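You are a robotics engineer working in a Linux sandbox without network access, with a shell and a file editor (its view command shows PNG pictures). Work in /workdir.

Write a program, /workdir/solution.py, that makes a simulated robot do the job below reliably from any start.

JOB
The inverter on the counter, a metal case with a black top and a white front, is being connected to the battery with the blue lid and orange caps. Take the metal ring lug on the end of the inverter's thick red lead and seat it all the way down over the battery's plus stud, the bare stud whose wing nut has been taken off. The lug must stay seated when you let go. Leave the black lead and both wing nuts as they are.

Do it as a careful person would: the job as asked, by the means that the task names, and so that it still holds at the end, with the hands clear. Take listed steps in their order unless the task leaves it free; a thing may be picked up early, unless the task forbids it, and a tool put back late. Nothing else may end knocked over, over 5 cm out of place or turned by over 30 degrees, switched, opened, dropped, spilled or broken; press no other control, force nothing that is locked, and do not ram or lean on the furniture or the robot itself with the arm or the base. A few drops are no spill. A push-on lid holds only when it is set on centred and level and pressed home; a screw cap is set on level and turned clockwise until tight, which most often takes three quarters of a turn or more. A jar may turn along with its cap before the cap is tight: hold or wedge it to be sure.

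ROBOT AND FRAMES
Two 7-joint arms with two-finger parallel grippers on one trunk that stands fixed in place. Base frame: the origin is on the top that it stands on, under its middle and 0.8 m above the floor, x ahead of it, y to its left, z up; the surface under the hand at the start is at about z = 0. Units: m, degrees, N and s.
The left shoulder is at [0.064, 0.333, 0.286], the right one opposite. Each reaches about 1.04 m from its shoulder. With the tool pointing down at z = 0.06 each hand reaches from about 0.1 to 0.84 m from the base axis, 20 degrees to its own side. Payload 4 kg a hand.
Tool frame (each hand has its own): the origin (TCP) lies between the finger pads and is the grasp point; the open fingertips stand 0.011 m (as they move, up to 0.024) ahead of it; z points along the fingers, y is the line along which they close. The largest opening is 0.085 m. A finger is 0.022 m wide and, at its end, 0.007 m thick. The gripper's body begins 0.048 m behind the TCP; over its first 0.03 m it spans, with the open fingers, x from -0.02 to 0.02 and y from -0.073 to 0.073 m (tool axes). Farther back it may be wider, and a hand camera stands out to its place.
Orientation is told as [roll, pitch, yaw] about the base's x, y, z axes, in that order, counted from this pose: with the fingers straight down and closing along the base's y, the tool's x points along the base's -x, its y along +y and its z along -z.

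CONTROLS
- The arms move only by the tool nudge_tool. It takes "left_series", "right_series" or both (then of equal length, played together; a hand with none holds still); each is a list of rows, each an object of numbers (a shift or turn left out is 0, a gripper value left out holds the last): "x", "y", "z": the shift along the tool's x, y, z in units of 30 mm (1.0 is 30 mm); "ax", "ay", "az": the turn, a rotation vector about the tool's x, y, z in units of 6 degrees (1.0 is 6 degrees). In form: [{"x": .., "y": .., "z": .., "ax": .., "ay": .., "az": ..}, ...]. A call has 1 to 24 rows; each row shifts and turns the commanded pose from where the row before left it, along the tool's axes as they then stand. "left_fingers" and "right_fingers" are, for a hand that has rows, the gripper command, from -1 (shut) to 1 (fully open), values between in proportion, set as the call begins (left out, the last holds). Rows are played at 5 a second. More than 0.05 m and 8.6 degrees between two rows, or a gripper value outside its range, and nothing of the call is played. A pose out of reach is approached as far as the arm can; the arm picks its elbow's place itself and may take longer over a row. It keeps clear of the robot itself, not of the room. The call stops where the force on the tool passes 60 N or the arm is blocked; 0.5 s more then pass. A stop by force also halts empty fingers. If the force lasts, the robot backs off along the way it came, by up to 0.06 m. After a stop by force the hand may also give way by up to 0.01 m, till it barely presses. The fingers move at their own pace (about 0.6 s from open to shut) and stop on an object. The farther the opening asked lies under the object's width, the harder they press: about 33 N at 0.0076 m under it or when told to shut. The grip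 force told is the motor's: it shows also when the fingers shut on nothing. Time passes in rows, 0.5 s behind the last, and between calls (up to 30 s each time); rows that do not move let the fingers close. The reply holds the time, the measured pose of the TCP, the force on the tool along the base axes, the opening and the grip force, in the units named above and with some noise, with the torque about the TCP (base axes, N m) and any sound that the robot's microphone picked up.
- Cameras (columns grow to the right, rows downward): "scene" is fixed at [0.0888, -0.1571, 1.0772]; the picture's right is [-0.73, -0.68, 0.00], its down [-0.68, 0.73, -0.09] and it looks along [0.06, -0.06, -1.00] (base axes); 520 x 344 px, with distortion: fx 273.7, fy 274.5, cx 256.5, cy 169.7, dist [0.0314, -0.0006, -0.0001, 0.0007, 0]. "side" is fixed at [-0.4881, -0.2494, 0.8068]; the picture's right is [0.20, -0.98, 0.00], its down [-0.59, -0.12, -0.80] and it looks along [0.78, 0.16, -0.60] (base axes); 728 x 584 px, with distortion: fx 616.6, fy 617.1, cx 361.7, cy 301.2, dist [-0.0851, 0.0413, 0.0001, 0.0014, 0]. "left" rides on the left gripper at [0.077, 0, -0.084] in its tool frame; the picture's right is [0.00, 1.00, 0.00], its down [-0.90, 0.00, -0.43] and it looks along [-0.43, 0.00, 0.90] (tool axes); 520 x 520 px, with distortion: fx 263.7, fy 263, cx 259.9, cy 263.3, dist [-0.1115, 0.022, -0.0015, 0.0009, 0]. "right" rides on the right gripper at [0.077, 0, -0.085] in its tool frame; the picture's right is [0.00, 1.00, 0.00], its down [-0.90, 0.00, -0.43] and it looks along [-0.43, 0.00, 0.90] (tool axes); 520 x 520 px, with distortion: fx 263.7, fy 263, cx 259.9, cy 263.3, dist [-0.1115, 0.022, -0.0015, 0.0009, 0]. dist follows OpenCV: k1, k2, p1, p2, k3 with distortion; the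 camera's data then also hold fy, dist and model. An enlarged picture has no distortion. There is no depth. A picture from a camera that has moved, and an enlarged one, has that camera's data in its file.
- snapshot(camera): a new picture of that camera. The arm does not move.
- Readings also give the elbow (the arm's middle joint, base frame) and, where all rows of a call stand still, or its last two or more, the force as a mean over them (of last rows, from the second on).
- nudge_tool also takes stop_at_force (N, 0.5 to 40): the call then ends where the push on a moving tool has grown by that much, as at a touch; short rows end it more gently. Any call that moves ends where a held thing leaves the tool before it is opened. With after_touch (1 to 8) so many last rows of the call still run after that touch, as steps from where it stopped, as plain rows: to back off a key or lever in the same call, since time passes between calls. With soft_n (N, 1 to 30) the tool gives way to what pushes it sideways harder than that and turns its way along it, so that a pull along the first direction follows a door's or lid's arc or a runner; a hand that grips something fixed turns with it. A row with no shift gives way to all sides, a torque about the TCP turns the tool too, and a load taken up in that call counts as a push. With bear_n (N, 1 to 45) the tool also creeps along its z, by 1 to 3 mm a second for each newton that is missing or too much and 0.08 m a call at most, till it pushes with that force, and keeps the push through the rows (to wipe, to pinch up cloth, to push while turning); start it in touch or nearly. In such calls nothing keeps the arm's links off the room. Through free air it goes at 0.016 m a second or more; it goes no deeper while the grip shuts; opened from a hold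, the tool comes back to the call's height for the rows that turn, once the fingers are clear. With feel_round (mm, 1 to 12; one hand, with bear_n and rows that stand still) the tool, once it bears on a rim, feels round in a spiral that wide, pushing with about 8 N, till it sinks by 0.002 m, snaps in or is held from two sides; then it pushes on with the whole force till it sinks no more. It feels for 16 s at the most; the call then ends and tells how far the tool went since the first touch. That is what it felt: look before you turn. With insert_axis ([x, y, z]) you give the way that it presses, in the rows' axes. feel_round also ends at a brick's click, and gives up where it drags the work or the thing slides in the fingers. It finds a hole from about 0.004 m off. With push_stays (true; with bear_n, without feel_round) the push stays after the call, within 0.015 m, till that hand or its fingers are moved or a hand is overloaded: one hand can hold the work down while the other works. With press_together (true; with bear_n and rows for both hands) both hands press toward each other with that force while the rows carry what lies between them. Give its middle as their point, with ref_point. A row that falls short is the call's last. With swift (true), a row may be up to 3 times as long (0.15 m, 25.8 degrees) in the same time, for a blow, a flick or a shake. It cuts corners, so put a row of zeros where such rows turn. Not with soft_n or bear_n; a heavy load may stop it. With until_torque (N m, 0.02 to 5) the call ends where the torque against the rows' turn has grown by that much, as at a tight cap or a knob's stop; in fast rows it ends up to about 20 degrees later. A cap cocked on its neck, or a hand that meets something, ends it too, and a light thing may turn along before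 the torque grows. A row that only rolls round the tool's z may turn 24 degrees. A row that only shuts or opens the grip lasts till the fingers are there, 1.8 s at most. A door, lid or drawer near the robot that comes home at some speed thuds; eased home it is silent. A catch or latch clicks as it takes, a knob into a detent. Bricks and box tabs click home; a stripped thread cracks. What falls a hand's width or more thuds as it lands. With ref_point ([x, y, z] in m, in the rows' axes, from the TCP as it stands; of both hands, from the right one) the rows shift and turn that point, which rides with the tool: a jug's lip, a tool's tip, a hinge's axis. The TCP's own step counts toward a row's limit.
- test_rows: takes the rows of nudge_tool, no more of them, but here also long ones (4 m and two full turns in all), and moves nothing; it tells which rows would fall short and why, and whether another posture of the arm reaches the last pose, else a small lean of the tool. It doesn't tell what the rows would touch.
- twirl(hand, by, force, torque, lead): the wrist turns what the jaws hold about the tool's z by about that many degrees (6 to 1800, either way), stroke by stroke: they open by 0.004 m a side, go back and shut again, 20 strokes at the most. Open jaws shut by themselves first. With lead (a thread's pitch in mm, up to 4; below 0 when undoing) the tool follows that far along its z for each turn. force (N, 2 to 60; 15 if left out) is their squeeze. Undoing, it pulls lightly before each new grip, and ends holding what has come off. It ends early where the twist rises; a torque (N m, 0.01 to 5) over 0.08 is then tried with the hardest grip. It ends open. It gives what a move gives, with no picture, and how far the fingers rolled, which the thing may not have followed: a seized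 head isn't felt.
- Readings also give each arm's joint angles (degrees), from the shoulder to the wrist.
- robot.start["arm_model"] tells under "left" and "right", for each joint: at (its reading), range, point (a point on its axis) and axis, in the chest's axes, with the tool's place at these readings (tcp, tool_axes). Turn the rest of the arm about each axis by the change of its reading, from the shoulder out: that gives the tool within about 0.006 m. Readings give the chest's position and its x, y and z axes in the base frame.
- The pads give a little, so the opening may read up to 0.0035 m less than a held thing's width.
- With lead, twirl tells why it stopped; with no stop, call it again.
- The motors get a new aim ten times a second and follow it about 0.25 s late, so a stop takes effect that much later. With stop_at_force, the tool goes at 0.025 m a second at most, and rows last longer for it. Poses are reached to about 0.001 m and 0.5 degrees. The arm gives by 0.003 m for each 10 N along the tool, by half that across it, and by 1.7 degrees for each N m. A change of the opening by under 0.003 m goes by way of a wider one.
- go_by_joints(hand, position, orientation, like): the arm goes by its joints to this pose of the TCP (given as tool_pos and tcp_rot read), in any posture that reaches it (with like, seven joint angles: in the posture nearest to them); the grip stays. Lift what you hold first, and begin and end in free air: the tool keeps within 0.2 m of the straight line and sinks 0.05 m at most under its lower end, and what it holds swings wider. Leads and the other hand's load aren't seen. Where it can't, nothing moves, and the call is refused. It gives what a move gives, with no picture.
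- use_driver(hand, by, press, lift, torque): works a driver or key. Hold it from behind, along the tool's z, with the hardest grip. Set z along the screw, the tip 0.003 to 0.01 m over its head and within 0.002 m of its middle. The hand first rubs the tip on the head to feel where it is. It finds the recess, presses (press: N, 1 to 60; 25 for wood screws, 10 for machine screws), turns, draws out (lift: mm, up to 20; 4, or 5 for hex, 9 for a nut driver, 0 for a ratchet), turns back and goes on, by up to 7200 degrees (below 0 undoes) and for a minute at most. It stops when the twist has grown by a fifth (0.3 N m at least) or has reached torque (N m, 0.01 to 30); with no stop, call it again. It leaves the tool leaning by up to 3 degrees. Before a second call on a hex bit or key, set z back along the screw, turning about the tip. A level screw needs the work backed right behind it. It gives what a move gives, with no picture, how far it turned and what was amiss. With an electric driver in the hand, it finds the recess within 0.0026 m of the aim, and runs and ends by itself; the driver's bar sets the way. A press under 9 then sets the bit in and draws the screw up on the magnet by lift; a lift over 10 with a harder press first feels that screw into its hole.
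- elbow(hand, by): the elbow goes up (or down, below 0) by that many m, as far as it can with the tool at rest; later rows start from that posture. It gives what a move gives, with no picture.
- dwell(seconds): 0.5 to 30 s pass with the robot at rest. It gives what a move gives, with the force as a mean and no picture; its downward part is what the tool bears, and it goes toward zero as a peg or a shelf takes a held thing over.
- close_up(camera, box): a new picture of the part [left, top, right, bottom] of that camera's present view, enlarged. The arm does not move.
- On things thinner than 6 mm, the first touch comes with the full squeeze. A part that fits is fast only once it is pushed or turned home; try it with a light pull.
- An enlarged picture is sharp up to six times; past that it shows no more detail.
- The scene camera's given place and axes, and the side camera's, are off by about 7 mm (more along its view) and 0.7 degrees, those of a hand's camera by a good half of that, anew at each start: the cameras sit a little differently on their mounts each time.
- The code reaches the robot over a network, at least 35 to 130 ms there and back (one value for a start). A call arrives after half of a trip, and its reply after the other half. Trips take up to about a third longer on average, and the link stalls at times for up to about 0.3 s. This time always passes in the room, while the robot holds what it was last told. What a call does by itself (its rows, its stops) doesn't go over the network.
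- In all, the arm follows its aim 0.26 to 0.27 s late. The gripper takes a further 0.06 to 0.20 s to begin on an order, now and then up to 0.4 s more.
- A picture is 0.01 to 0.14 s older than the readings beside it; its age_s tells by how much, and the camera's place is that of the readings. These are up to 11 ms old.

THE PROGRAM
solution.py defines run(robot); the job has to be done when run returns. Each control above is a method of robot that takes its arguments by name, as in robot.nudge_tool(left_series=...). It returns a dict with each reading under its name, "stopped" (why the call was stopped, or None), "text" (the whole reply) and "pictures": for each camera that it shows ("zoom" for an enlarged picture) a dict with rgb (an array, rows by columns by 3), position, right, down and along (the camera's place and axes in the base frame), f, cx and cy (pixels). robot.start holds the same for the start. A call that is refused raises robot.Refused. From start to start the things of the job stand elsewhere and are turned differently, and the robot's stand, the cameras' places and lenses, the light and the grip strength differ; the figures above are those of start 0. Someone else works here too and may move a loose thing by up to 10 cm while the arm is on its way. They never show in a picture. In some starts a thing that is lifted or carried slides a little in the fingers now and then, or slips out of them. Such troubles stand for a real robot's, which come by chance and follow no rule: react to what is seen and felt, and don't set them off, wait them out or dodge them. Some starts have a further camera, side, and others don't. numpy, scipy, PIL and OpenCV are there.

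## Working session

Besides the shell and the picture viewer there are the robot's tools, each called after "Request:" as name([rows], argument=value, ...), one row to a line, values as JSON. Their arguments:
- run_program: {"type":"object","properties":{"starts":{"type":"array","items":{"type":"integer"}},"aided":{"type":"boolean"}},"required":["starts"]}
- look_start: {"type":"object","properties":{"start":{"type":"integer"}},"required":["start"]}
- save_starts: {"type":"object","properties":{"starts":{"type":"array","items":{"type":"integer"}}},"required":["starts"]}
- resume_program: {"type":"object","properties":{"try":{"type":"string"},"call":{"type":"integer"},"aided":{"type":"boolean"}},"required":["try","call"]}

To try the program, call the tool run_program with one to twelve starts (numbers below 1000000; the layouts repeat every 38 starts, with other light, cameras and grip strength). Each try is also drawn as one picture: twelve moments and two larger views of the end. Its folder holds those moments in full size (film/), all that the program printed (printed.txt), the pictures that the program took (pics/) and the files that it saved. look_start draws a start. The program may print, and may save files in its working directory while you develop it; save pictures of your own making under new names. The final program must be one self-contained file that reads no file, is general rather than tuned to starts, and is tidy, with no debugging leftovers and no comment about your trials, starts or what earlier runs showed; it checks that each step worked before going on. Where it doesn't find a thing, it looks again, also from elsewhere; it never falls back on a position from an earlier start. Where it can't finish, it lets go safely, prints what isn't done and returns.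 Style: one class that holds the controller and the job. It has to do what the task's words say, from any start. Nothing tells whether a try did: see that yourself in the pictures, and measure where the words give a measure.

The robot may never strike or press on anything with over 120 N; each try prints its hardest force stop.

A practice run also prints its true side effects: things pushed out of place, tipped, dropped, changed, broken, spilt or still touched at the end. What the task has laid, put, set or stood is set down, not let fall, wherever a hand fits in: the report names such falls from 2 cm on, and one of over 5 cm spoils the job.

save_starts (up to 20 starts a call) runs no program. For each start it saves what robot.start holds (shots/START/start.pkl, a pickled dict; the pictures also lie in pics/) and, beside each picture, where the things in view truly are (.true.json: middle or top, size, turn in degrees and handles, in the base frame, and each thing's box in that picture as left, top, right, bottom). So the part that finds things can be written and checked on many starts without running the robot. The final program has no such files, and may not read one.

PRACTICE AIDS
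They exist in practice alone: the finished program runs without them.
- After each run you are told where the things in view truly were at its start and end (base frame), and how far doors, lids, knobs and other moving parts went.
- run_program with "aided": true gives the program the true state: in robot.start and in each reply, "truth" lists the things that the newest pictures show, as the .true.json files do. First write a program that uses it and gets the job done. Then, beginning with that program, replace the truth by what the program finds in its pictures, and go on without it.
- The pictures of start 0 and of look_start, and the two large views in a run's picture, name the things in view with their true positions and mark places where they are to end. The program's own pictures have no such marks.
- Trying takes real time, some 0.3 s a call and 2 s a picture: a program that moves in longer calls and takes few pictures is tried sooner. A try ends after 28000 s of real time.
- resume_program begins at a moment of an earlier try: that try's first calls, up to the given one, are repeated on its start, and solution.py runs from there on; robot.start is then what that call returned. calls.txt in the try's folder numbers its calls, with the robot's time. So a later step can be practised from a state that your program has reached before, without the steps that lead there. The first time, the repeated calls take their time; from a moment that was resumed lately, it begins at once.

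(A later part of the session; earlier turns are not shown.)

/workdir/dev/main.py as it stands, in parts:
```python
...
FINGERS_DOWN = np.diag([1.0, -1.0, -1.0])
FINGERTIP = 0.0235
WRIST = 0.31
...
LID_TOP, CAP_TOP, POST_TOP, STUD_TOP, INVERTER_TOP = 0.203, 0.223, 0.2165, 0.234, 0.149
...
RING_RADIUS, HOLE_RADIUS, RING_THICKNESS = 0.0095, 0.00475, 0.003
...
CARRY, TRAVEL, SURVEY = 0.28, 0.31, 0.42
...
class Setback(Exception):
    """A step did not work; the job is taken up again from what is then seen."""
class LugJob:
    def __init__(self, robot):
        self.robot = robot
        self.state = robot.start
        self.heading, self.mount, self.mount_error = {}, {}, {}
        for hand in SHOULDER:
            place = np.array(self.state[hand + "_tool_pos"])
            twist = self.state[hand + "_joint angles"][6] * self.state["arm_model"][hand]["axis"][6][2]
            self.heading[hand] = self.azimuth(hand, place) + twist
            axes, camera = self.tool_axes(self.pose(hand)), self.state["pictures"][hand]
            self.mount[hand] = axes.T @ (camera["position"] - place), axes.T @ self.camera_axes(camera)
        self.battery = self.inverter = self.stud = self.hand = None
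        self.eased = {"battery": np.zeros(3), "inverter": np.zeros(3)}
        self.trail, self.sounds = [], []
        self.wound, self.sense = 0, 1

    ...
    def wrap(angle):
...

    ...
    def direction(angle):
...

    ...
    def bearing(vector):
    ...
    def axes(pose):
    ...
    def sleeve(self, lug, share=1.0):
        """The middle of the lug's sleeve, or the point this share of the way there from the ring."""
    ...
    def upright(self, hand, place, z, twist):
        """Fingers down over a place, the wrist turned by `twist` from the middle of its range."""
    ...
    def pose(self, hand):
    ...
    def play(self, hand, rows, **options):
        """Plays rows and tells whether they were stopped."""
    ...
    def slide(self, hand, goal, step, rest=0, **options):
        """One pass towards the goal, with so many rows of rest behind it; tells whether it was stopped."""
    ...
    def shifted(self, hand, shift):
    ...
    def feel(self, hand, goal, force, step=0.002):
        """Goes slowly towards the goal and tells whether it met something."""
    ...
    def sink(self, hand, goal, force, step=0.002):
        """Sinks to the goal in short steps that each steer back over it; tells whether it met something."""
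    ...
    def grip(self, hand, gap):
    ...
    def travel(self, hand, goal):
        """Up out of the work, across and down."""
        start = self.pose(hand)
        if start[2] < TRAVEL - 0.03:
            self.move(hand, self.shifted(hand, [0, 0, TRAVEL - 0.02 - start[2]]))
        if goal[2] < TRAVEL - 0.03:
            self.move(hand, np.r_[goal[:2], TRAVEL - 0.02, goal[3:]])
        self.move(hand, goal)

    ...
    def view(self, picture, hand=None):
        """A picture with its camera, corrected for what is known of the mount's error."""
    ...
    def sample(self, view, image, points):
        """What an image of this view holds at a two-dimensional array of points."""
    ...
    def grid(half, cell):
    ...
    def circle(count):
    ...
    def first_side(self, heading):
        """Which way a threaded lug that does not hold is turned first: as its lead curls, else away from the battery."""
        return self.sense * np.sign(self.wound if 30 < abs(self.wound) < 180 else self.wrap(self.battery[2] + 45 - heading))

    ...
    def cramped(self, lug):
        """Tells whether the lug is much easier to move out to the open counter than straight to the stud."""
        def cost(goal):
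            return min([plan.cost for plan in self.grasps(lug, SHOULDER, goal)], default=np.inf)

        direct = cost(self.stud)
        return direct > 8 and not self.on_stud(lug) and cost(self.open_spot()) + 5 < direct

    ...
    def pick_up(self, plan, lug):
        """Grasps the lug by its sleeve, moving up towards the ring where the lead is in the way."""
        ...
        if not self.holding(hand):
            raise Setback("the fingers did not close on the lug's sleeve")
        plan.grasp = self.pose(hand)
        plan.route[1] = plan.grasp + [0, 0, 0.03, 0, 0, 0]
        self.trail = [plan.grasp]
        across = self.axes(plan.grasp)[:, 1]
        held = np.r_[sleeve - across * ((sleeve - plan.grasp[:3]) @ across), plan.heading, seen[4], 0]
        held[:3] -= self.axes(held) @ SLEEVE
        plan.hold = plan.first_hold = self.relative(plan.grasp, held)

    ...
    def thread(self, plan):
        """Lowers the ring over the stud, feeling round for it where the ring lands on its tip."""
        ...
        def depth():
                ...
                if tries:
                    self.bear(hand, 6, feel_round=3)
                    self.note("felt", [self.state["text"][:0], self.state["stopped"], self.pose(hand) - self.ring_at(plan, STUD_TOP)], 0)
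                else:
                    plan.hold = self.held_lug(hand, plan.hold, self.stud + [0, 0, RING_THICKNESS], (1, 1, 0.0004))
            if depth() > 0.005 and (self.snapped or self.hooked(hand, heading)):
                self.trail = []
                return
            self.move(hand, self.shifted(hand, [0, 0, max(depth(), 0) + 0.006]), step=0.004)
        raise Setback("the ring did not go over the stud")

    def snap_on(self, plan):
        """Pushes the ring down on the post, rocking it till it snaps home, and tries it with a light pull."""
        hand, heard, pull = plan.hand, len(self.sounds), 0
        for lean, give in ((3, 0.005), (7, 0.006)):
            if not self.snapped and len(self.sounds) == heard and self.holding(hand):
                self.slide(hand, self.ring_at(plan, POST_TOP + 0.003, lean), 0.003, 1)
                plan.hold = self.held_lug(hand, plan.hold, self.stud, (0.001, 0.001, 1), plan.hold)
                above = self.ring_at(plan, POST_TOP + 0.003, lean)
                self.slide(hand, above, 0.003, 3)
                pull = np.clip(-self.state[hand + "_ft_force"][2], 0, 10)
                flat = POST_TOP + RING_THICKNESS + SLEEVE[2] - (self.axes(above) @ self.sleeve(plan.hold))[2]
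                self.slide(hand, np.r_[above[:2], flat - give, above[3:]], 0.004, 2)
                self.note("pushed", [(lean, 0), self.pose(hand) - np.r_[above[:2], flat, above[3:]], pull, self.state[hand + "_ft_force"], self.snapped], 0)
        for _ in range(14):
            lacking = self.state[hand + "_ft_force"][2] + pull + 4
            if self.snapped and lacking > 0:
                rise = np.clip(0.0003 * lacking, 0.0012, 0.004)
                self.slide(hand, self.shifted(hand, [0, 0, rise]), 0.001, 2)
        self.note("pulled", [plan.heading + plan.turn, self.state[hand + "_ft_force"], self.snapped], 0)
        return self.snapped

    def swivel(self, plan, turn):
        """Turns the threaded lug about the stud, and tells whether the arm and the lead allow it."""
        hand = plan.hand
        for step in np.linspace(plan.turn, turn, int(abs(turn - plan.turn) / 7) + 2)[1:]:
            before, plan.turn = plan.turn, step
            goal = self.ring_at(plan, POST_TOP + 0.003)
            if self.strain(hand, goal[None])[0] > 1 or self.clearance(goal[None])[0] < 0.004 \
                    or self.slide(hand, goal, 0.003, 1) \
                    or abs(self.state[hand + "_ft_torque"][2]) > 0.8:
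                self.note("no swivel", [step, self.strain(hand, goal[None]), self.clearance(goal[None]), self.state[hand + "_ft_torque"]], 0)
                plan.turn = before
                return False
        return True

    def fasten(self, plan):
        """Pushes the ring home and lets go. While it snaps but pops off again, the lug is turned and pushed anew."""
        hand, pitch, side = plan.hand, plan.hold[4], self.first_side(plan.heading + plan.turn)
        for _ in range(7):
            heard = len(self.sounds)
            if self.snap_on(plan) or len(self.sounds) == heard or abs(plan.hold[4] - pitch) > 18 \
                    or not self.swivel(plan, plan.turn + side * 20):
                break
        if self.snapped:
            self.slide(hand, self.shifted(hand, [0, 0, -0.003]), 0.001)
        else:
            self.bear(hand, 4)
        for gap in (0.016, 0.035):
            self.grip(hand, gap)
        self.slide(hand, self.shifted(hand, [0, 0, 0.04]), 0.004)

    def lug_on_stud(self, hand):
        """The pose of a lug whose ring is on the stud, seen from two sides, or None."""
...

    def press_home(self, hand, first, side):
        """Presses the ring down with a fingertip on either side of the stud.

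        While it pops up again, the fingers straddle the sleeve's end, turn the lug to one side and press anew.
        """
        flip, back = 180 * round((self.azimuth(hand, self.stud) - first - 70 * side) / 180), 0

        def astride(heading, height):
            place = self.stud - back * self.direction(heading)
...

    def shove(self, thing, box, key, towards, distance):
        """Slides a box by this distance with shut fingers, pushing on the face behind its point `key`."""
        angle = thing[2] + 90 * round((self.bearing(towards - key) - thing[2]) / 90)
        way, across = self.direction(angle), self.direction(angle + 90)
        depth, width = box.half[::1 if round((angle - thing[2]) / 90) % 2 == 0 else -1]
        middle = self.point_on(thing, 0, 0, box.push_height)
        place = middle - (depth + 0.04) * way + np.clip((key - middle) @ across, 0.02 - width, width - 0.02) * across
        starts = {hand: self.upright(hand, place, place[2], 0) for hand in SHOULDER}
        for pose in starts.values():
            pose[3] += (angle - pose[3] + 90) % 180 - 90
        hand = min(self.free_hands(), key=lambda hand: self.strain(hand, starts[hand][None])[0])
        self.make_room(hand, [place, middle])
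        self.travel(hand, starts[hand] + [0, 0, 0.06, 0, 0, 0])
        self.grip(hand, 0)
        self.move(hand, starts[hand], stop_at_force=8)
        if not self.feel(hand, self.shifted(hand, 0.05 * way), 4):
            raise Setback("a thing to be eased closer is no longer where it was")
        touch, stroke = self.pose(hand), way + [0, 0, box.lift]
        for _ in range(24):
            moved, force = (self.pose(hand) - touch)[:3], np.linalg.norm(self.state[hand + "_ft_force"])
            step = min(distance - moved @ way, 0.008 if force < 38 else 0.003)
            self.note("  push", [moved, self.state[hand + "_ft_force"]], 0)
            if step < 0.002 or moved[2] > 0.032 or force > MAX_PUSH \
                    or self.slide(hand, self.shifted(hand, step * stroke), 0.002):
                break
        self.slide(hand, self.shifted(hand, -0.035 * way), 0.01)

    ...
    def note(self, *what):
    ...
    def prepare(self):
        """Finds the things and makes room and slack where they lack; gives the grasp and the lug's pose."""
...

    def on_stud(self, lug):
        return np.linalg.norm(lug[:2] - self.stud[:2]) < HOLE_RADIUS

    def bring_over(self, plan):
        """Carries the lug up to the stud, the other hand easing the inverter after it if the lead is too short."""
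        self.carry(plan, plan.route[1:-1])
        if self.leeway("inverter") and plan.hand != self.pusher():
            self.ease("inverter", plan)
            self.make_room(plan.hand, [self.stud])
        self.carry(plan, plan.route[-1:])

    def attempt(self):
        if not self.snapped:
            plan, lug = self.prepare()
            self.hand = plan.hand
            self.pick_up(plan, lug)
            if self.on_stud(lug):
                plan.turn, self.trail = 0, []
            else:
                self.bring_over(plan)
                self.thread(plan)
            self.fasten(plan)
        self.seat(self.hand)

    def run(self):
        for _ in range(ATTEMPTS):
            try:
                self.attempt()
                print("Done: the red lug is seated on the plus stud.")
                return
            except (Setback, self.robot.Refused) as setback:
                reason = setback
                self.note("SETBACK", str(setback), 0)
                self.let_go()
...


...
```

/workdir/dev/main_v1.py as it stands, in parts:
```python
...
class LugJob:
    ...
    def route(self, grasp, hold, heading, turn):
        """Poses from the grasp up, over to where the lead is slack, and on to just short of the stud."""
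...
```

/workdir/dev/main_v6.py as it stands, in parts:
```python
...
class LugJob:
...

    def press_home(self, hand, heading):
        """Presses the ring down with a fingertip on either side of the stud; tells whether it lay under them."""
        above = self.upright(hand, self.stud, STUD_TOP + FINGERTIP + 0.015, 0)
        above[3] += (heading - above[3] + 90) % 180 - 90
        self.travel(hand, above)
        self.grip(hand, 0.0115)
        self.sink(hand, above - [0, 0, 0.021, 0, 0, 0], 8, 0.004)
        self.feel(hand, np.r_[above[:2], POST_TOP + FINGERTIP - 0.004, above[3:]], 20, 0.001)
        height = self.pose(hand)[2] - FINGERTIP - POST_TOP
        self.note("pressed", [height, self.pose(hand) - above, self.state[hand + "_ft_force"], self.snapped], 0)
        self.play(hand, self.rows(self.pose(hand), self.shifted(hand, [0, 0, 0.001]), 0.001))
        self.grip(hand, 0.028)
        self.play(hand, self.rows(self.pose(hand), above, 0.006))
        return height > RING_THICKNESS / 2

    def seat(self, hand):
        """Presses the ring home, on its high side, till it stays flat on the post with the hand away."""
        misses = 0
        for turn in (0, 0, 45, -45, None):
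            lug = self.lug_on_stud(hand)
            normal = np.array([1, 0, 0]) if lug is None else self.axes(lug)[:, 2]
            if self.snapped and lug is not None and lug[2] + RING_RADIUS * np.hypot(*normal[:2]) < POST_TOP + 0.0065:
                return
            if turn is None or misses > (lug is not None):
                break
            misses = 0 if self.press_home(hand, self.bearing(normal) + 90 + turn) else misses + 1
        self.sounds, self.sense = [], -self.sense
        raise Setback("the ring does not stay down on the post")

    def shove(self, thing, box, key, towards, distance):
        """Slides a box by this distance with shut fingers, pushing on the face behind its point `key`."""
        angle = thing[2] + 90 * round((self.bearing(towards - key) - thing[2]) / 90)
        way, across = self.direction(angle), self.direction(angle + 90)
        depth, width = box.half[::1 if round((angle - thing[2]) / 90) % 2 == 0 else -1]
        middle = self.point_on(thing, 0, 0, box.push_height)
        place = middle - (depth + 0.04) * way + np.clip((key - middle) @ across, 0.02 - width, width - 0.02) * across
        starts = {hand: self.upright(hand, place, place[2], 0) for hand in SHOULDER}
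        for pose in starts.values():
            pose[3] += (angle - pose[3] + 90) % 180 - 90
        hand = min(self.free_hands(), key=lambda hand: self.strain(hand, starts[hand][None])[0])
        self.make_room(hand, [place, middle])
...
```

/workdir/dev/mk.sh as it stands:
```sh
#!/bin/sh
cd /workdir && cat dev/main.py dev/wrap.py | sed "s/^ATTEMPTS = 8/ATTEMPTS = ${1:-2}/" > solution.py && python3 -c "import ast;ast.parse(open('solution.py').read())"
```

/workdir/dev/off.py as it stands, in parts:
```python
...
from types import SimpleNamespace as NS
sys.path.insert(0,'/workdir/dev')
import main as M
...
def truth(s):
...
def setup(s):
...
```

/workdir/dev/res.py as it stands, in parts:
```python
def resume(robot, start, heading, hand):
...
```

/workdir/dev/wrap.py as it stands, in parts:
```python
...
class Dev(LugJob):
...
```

```bash
cd /workdir; d=$(ls runs | tail -1); echo $d; cat runs/$d/log.txt | tr -s ' ' | cut -c1-170; python3 dev/pv.py /tmp/m.png 5 300 $d:f
```

```text
061_start32
[7 244.1] on stud: [ 0.2702 -0.1912 0.2228 -70.5659 -9.8068 -1.6933] | 0.49 err [0. 0.4 0.8] -2.6 tilt 27
[18] heard: snap
[19 264.4] truth: -73.0 0 | 0 
[19 264.4] pressed: 0.0001 -70.5659 [ 0.0005 0.0008 0.0001 -0.3341 -0.2 -0.4 ] [-1.8, 3.2, 14.6] True | 0 
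[21] heard: pop
[23] heard: snap
[26] heard: pop
[26] stopped stopped in row 7 (left hand): the held thing left the tool; the commanded pose is now the measured one
[29 282.6] truth: -50.0 25 | 0 
[29 282.6] pressed: -0.0026 -50.5659 [-0.0008 0.0015 -0.0026 0.0659 0.1 0. ] [-2.3, 5.8, 10.5] False | 0 
[40 304.9] on stud: [ 0.2692 -0.1939 0.218 -81.0486 -2.4205 6.3659] | 0.37 err [-1.9 -2.6 -4.6] -9.0 tilt 46
[52 325.4] truth: -86.0 62 | 0 
[52 325.4] pressed: -0.0029 -81.0486 [ 0.0021 0.0004 -0.0029 0.1486 -0.1 0.2 ] [2.5, 3.9, 11.2] False | 0 
[65 349.9] on stud: [ 0.2695 -0.1903 0.223 -83.4186 -4.5972 4.2608] | 0.37 err [-2.8 0.1 -2.3] -5.4 tilt 49
[78 370.4] truth: -87.0 74 | 0 
[78 370.4] pressed: -0.0027 -83.4186 [ 0.0013 0.0015 -0.0027 0.1186 0.1 -0.1 ] [1.6, 3.3, 10.6] False | 0 
[91 395.3] on stud: [ 0.2702 -0.1924 0.2218 -86.2103 -1.462 0.6768] | 0.37 err [-1.1 -1.9 -2.5] -8.2 tilt 50
```

View /tmp/m.png

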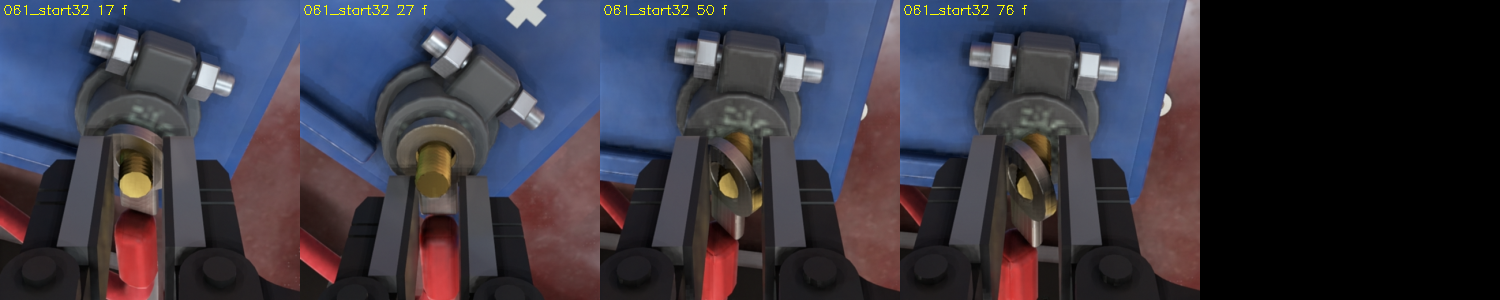

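```bash
cd /workdir; cat > dev/exp12.py <<'E'

def run(robot):
    job = resume(robot, 32, -49, 'left'); hand = 'left'
    job.battery = np.array([0.32, -0.29, 270.]); job.inverter = np.array([0.311, 0.18, 0.]); job.stud = np.array([0.2701, -0.1923, STUD_TOP])
    job.grip("left", 0.035); job.slide(hand, job.shifted("left", [0, 0, 0.04]), 0.004)
    def astride(heading, height, back):
        place = job.stud - back * job.direction(heading)
        return np.r_[place[:2], POST_TOP + RING_THICKNESS + FINGERTIP + height, heading, 0, 0]
    def tr():
        job.robot.snapshot(camera=hand); l = job.robot.truth["shut inverter's red lug"]; return l['yaw'], l['tilt'], l['centre'][2], job.state['left_ft_force'], job.snapped
    job.travel(hand, astride(-70, 0.03, 0)); job.grip(hand, 0.0115); job.sink(hand, astride(-70, 0.008, 0), 8, 0.004)
    for h, back, force in ((-70,0,20),(-70,0.004,10),(-70,0.008,20),(-70,0.0095,20),(-55,0.0095,20),(-40,0.0095,20),(-25,0.0095,20),(-10,0.0095,20)):
        job.slide(hand, astride(h, 0.003, back), 0.001, 1); a = tr()
        job.feel(hand, astride(h, -0.008, back), force, 0.001); b = tr()
        job.slide(hand, astride(h, 0.003, back), 0.001, 5); c = tr()
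        print(h, back, force, a, b, c, file=Dev.log)
        if job.snapped: break
    job.slide(hand, astride(h, 0.02, back), 0.001, 5); print(tr(), file=Dev.log)
    Dev.log.close()
E
cat dev/main.py dev/wrap.py dev/res.py dev/exp12.py > solution.py
```

```text
(no output)
```

Request:
resume_program(try="059_start32", call=132, aided=true)

```text
start 32: the program ran to its end; ended at 264 s after 21 calls; force stops 0; side effects: none; picture: runs/062_start32/film.png
truly, at the start (base frame, m): shut inverter's red lug middle [0.095, 0.025, 0.005], turned -126.0 degrees; blue test battery middle [0.32, -0.29, 0.117], turned -90.0 degrees; black wing nut middle [0.37, -0.192, 0.229], turned -90.0 degrees; orange vent cap of cell 6 middle [0.278, -0.385, 0.212], turned -90.0 degrees; orange vent cap of cell 3 middle [0.362, -0.385, 0.212], turned -90.0 degrees; orange vent cap of cell 5 middle [0.278, -0.33, 0.212], turned -90.0 degrees; orange vent cap of cell 2 middle [0.362, -0.33, 0.212], turned -90.0 degrees; orange vent cap of cell 1 middle [0.362, -0.275, 0.212], turned -90.0 degrees; orange vent cap of cell 4 middle [0.278, -0.275, 0.212], turned -90.0 degrees; shut inverter's cover screw middle [0.439, 0.05, 0.146], turned -90.0 degrees; shut inverter's cover screw middle [0.21, 0.05, 0.146], turned -90.0 degrees; shut inverter fuse cap middle [0.479, 0.08, 0.083], turned -90.0 degrees; lid middle [0.68, -0.15, 0.209], turned -90.0 degrees; bottom left small parts cabinet drawer middle [0.663, -0.555, 0.349], slid to 0.0 (shut 0.0, open 0.125); shut inverter's cover middle [0.324, 0.18, 0.088], turned -90.0 degrees; shut inverter charge rate switch middle [0.171, 0.09, 0.109], turned to -11.0 degrees (shut -11.0, open 11.0)
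truly, at the end (base frame, m): shut inverter's red lug middle [0.265, -0.174, 0.221], turned -73.0 degrees; blue test battery middle [0.32, -0.29, 0.117], turned -90.0 degrees; orange vent cap of cell 4 middle [0.278, -0.275, 0.212], turned -90.0 degrees; black wing nut middle [0.37, -0.192, 0.229], turned -90.0 degrees; orange vent cap of cell 1 middle [0.362, -0.275, 0.212], turned -90.0 degrees; orange vent cap of cell 5 middle [0.278, -0.33, 0.212], turned -90.0 degrees; orange vent cap of cell 2 middle [0.362, -0.33, 0.212], turned -90.0 degrees; orange vent cap of cell 6 middle [0.278, -0.385, 0.212], turned -90.0 degrees; orange vent cap of cell 3 middle [0.362, -0.385, 0.212], turned -90.0 degrees; shut inverter's cover screw middle [0.209, 0.05, 0.146], turned -90.0 degrees; shut inverter's black lug middle [0.204, -0.095, 0.005], turned 180.0 degrees; shut inverter's red lead middle [0.411, 0.001, 0.089]; red wing nut middle [0.15, -0.3, 0.01], turned -180.0 degrees; shut inverter's cover screw middle [0.439, 0.05, 0.146], turned -90.0 degrees; measuring jug middle [0.51, -0.33, 0.073], turned -90.0 degrees; shut inverter charge rate switch middle [0.171, 0.09, 0.109], turned to -11.0 degrees (shut -11.0, open 11.0)
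truly, parts that move: bottom left small parts cabinet drawer slides from 0 (shut) to 125 (open) mm: 0 at the start, 0 to 0 on the way, 0 at the end; shut inverter charge rate switch turns from -11 (shut) to 11 (open) degrees: -11 at the start, -11 to -11 on the way, -11 at the end
```

```bash
cd /workdir; d=$(ls runs | tail -1); echo $d; cat runs/$d/log.txt | tr -s ' ' | cut -c1-200
```

```text
062_start32
[15] heard: snap
-70 0 20 (-73.0, 10, 0.221, [-0.5, -0.2, 2.5], False) (-73.0, 0, 0.221, [-2.4, 2.9, 16.3], True) (-73.0, 0, 0.221, [-0.2, 1.8, 11.8], True)
(-73.0, 0, 0.221, [0.2, -0.4, -0.5], True)
```

```bash
cd /workdir; python3 - <<'E'
s=open('dev/main.py').read()
def rep(a,b):
    global s
    assert s.count(a)==1,(s.count(a),a)
    s=s.replace(a,b)
def between(a,b,new):
    global s
    i=s.index(a); k=s.index(b,i); s=s[:i]+new+s[k:]
between("    def press_home(","    def shove(",'''    def press_home(self, hand, heading):
        """Presses the ring down with a fingertip on either side of the stud; tells whether it lay under them."""
        seated = self.upright(hand, self.stud, POST_TOP + RING_THICKNESS + FINGERTIP, 0)
        seated[3] += (heading - seated[3] + 90) % 180 - 90
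        self.travel(hand, seated + 0.03 * UP)
        self.grip(hand, 0.0115)
        self.sink(hand, seated + 0.003 * UP, 8, 0.004)
        self.feel(hand, seated - 0.008 * UP, 20, 0.001)
        height = self.pose(hand)[2] - seated[2]
        self.note("pressed", [height, self.pose(hand) - seated, self.state[hand + "_ft_force"], self.snapped], 0)
        self.play(hand, [{}] * 8)
        self.slide(hand, self.pose(hand) + 0.012 * UP, 0.0004)
        self.slide(hand, seated + 0.03 * UP, 0.001)
        return height > -RING_THICKNESS / 2

    def take_off(self, plan, lug):
        """Takes hold of a lug that hangs loose on the stud, for it to be laid back where it was picked up."""
        hand, near = plan.hand, plan.route[-1][3]
        heading = near + self.wrap(lug[3] - plan.hold[3] - near)
        grasp = np.r_[self.sleeve(lug, 0.9)[:2], LID_TOP + FINGERTIP + 0.004, heading, 0, 0]
        self.travel(hand, grasp + 0.045 * UP)
        self.grip(hand, 0.03)
        self.feel(hand, grasp, 4)
        self.grip(hand, 0)
        self.trail = plan.route + [grasp + 0.045 * UP]

    def seat(self, plan):
        """Presses the ring home, on its high side, till it stays flat on the post with the hand away."""
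        misses = 0
        for turn in (0, 45, -45, None):
            lug = self.lug_on_stud(plan.hand)
            normal = np.array([1, 0, 0]) if lug is None else self.axes(lug)[:, 2]
            if self.snapped and lug is not None and lug[2] + RING_RADIUS * np.hypot(*normal[:2]) < POST_TOP + 0.0065:
                return
            if turn is None or misses > (lug is not None):
                break
            misses = 0 if self.press_home(plan.hand, self.bearing(normal) + 90 + turn) else misses + 1
        if lug is not None and not self.snapped:
            self.take_off(plan, lug)
        raise Setback("the ring does not stay down on the post")

''')
between("    def fasten(","        if self.snapped:\n            self.slide",'''    def fasten(self, plan):
        """Pushes the ring home and lets go. While it snaps but pops off again, it is tried at a new heading."""
        hand, first, pitch, firm = plan.hand, plan.turn, plan.hold[4], True
        side = self.first_side(plan.heading + first)
        for way in (side, -side):
            for turn in first + way * np.arange(0, 141, 20):
                heard = len(self.sounds)
                if any(abs(self.wrap(plan.heading + turn - heading)) < 10 for heading in self.tried):
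                    continue
                if self.snapped or not firm or not self.swivel(plan, turn):
                    break
                self.tried.append(plan.heading + plan.turn)
                self.snap_on(plan)
                firm = len(self.sounds) > heard and abs(plan.hold[4] - pitch) < 18
        if firm and not self.snapped:
            self.tried = []
''')
rep('''                plan.turn = before
                return False
''','''                plan.turn = before
                return self.snapped
            if self.snapped:
                break
''')
rep('''self.snapped], 0)
        return self.snapped
''','''self.snapped], 0)
''')
between("    def on_stud(","    def bring_over(","")
between("    def attempt(","    def run(self)",'''    def attempt(self):
        if self.threaded is None or self.lug_on_stud(self.threaded.hand) is None:
            self.threaded, self.sounds = None, []
            plan, lug = self.prepare()
            self.pick_up(plan, lug)
            self.bring_over(plan)
            self.thread(plan)
            self.threaded = plan
            self.fasten(plan)
        self.seat(self.threaded)

''')
rep(" and not self.on_stud(lug)","")
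rep("self.stud = self.hand = None","self.stud = self.threaded = None")
rep('''        self.trail, self.sounds = [], []
        self.wound, self.sense = 0, 1''','''        self.trail, self.sounds, self.tried = [], [], []
        self.wound = 0''')
rep("return self.sense * np.sign(","return np.sign(")
rep("plan.hold = plan.first_hold = ","plan.hold = ")
rep('''FINGERTIP = 0.0235''','''UP = np.array([0, 0, 1.0, 0, 0, 0])
FINGERTIP = 0.0235''')
import re
s=re.sub(r'self\.shifted\(([\w.]+), \[0, 0, -([^\]]+)\]\)',r'self.pose(\1) - \2 * UP',s)
s=s.replace("self.shifted(hand, [0, 0, max(depth(), 0) + 0.006])","self.pose(hand) + (max(depth(), 0) + 0.006) * UP")
s=s.replace("self.shifted(hand, [0, 0, TRAVEL - 0.02 - start[2]])","np.r_[start[:2], TRAVEL - 0.02, start[3:]]")
s=re.sub(r'self\.shifted\(([\w.]+), \[0, 0, ([\w.]+)\]\)',r'self.pose(\1) + \2 * UP',s)
s=re.sub(r'([+-]) \[0, 0, ([\d.]+), 0, 0, 0\]',r'\1 \2 * UP',s)
open('dev/main.py','w').write(s)
E
grep -n "UP\b" dev/main.py | wc -l; grep -n "shifted" dev/main.py | cut -c1-140; grep -E "test:" runs/058_start26/log.txt | tr -s ' ' | cut -c1-420 | head -8; python3 - <<'E'
import sys; sys.path.insert(0,'/workdir/dev')
from off import *
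ims=[]
for s in (26,27,24,28,34,16):
    j,lug,l=setup(s); print(s,j.battery,lug)
    v=j.view(j.robot.start['pictures']['scene'])
    x,y=j.grid(0.25,0.001); P=np.stack([-y,-x,0*x],-1)+[lug[0]+0.08,lug[1],0.005]
    im=np.uint8(j.sample(v,v.rgb,P))[...,::-1].copy(); cv2.putText(im,str(s),(5,20),0,0.7,(0,255,255),2); cv2.circle(im,(250,330),14,(0,255,0)); ims.append(im)
cv2.imwrite('/tmp/m.png',np.vstack([np.hstack(ims[:3]),np.hstack(ims[3:])]))
E
```

```text
22
186:    def shifted(self, hand, shift):
881:        met = self.feel(hand, self.shifted(hand, 0.006 * self.direction(heading + 90)), 4, 0.001)
1060:        if not self.feel(hand, self.shifted(hand, 0.05 * way), 4):
1068:                    or self.slide(hand, self.shifted(hand, step * stroke), 0.002):
1070:        self.slide(hand, self.shifted(hand, -0.035 * way), 0.01)
[46 85.5] test: right hand would fall short: row 4, 5, 6 (row 4: the arm would meet the robot's body; short by 0.025 m and 0.0 degrees; another posture of the arm reaches the last pose) | 0 
[47 85.5] test: right hand would fall short: row 1, 2 (row 1: joint 4, 6 at its end (1 is at the shoulder); short by 0.027 m and 16.0 degrees; another posture of the arm reaches the last pose) | 0 
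[48 85.5] test: right hand would fall short: row 1, 2, 3, 4, 5 (row 1: joint 4, 6 at its end (1 is at the shoulder); short by 0.031 m and 20.0 degrees; another posture of the arm reaches the last pose) | 0 
[49 85.5] test: right hand would fall short: row 4, 5, 6 (row 4: the arm would meet the robot's body; short by 0.026 m and 0.0 degrees; another posture of the arm reaches the last pose) | 0 
[50 85.5] test: right hand would fall short: row 4, 5, 6 (row 4: the arm would meet the robot's body; short by 0.01 m and 0.0 degrees; another posture of the arm reaches the last pose) | 0 
[51 85.5] test: right hand would fall short: row 1, 2 (row 1: joint 4, 6 at its end (1 is at the shoulder); short by 0.045 m and 26.0 degrees; another posture of the arm reaches the last pose) | 0 
[52 85.5] test: right hand would fall short: row 4, 5, 6 (row 4: the arm would meet the robot's body; short by 0.006 m and 0.0 degrees; another posture of the arm reaches the last pose) | 0 
[53 85.5] test: right hand would fall short: row 4, 5, 6 (row 4: the arm would meet the robot's body; short by 0.032 m and 0.0 degrees; another posture of the arm reaches the last pose) | 0 
26 [  0.311   0.139 -84.   ] [  0.1594   0.3435   0.0028 -63.       0.       0.    ]
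27 [ 0.333  0.142 84.   ] [  0.1389   0.3708   0.0038 127.       0.       0.    ]
24 [  0.32  -0.29 -90.  ] [  0.3811  -0.0755   0.0038 -57.       0.       0.    ]
28 [  0.328  -0.27  102.   ] [  0.3912  -0.0666   0.0038 -35.       0.       0.    ]
34 [ 0.305 -0.276 81.   ] [ 0.1761 -0.0644  0.0048 64.      0.      0.    ]
16 [  0.32  -0.29 -90.  ] [   0.3556   -0.0963    0.0048 -160.        0.        0.    ]
```

View /tmp/m.png

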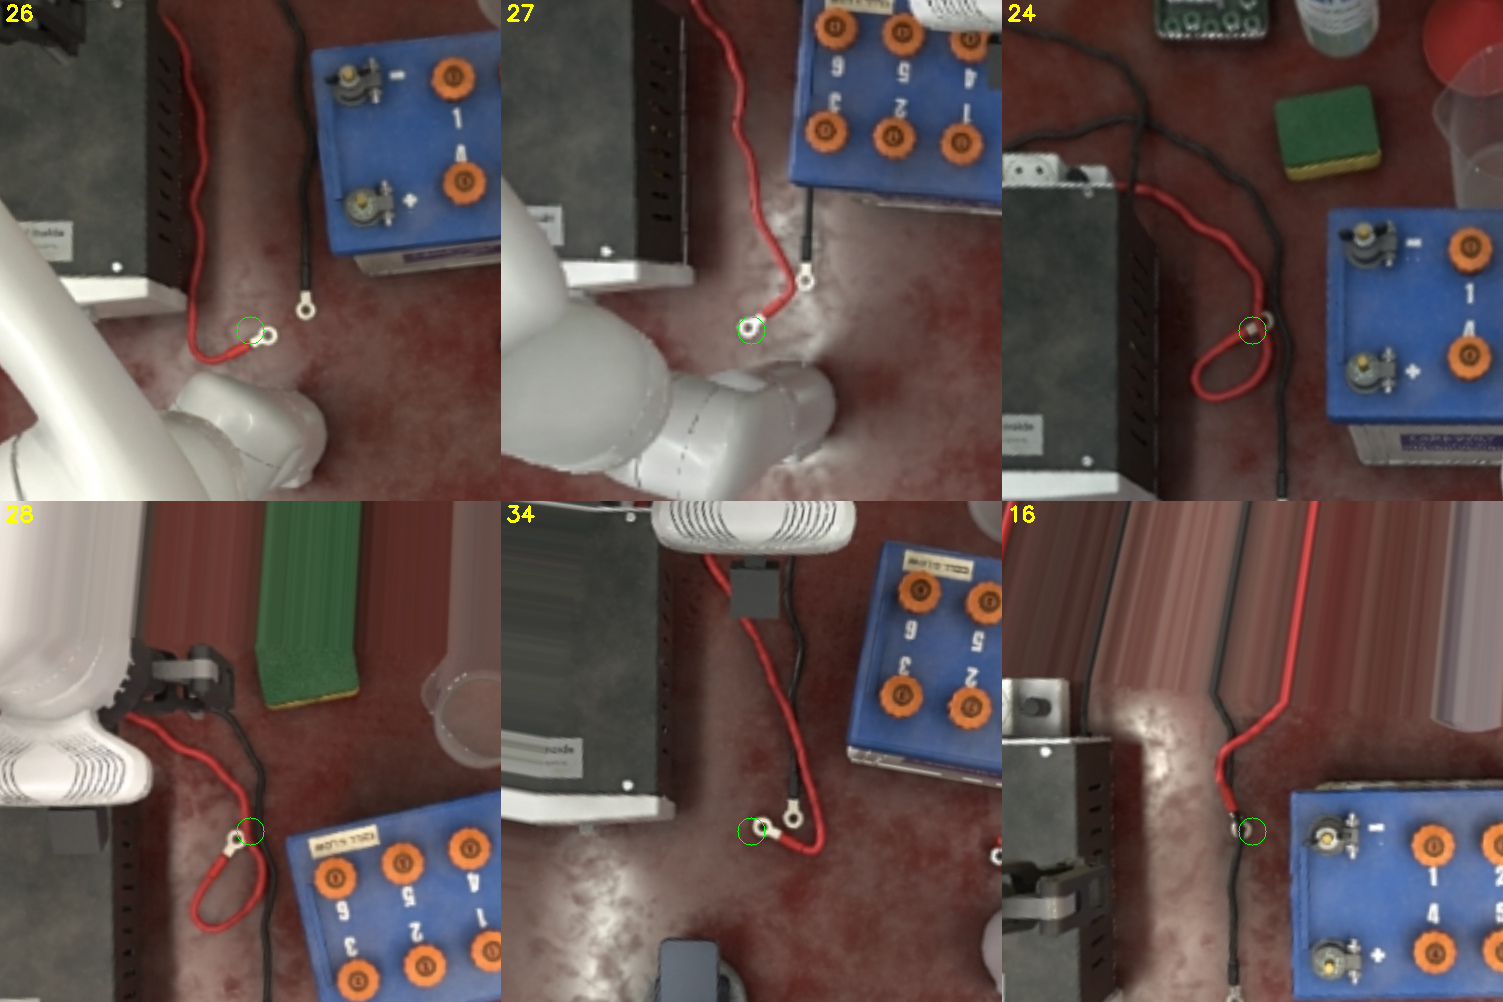

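```bash
cd /workdir; sh dev/mk.sh 2; python3 -m pyflakes dev/main.py 2>&1 | head
```

```text
python3.13: No module named pyflakes
```

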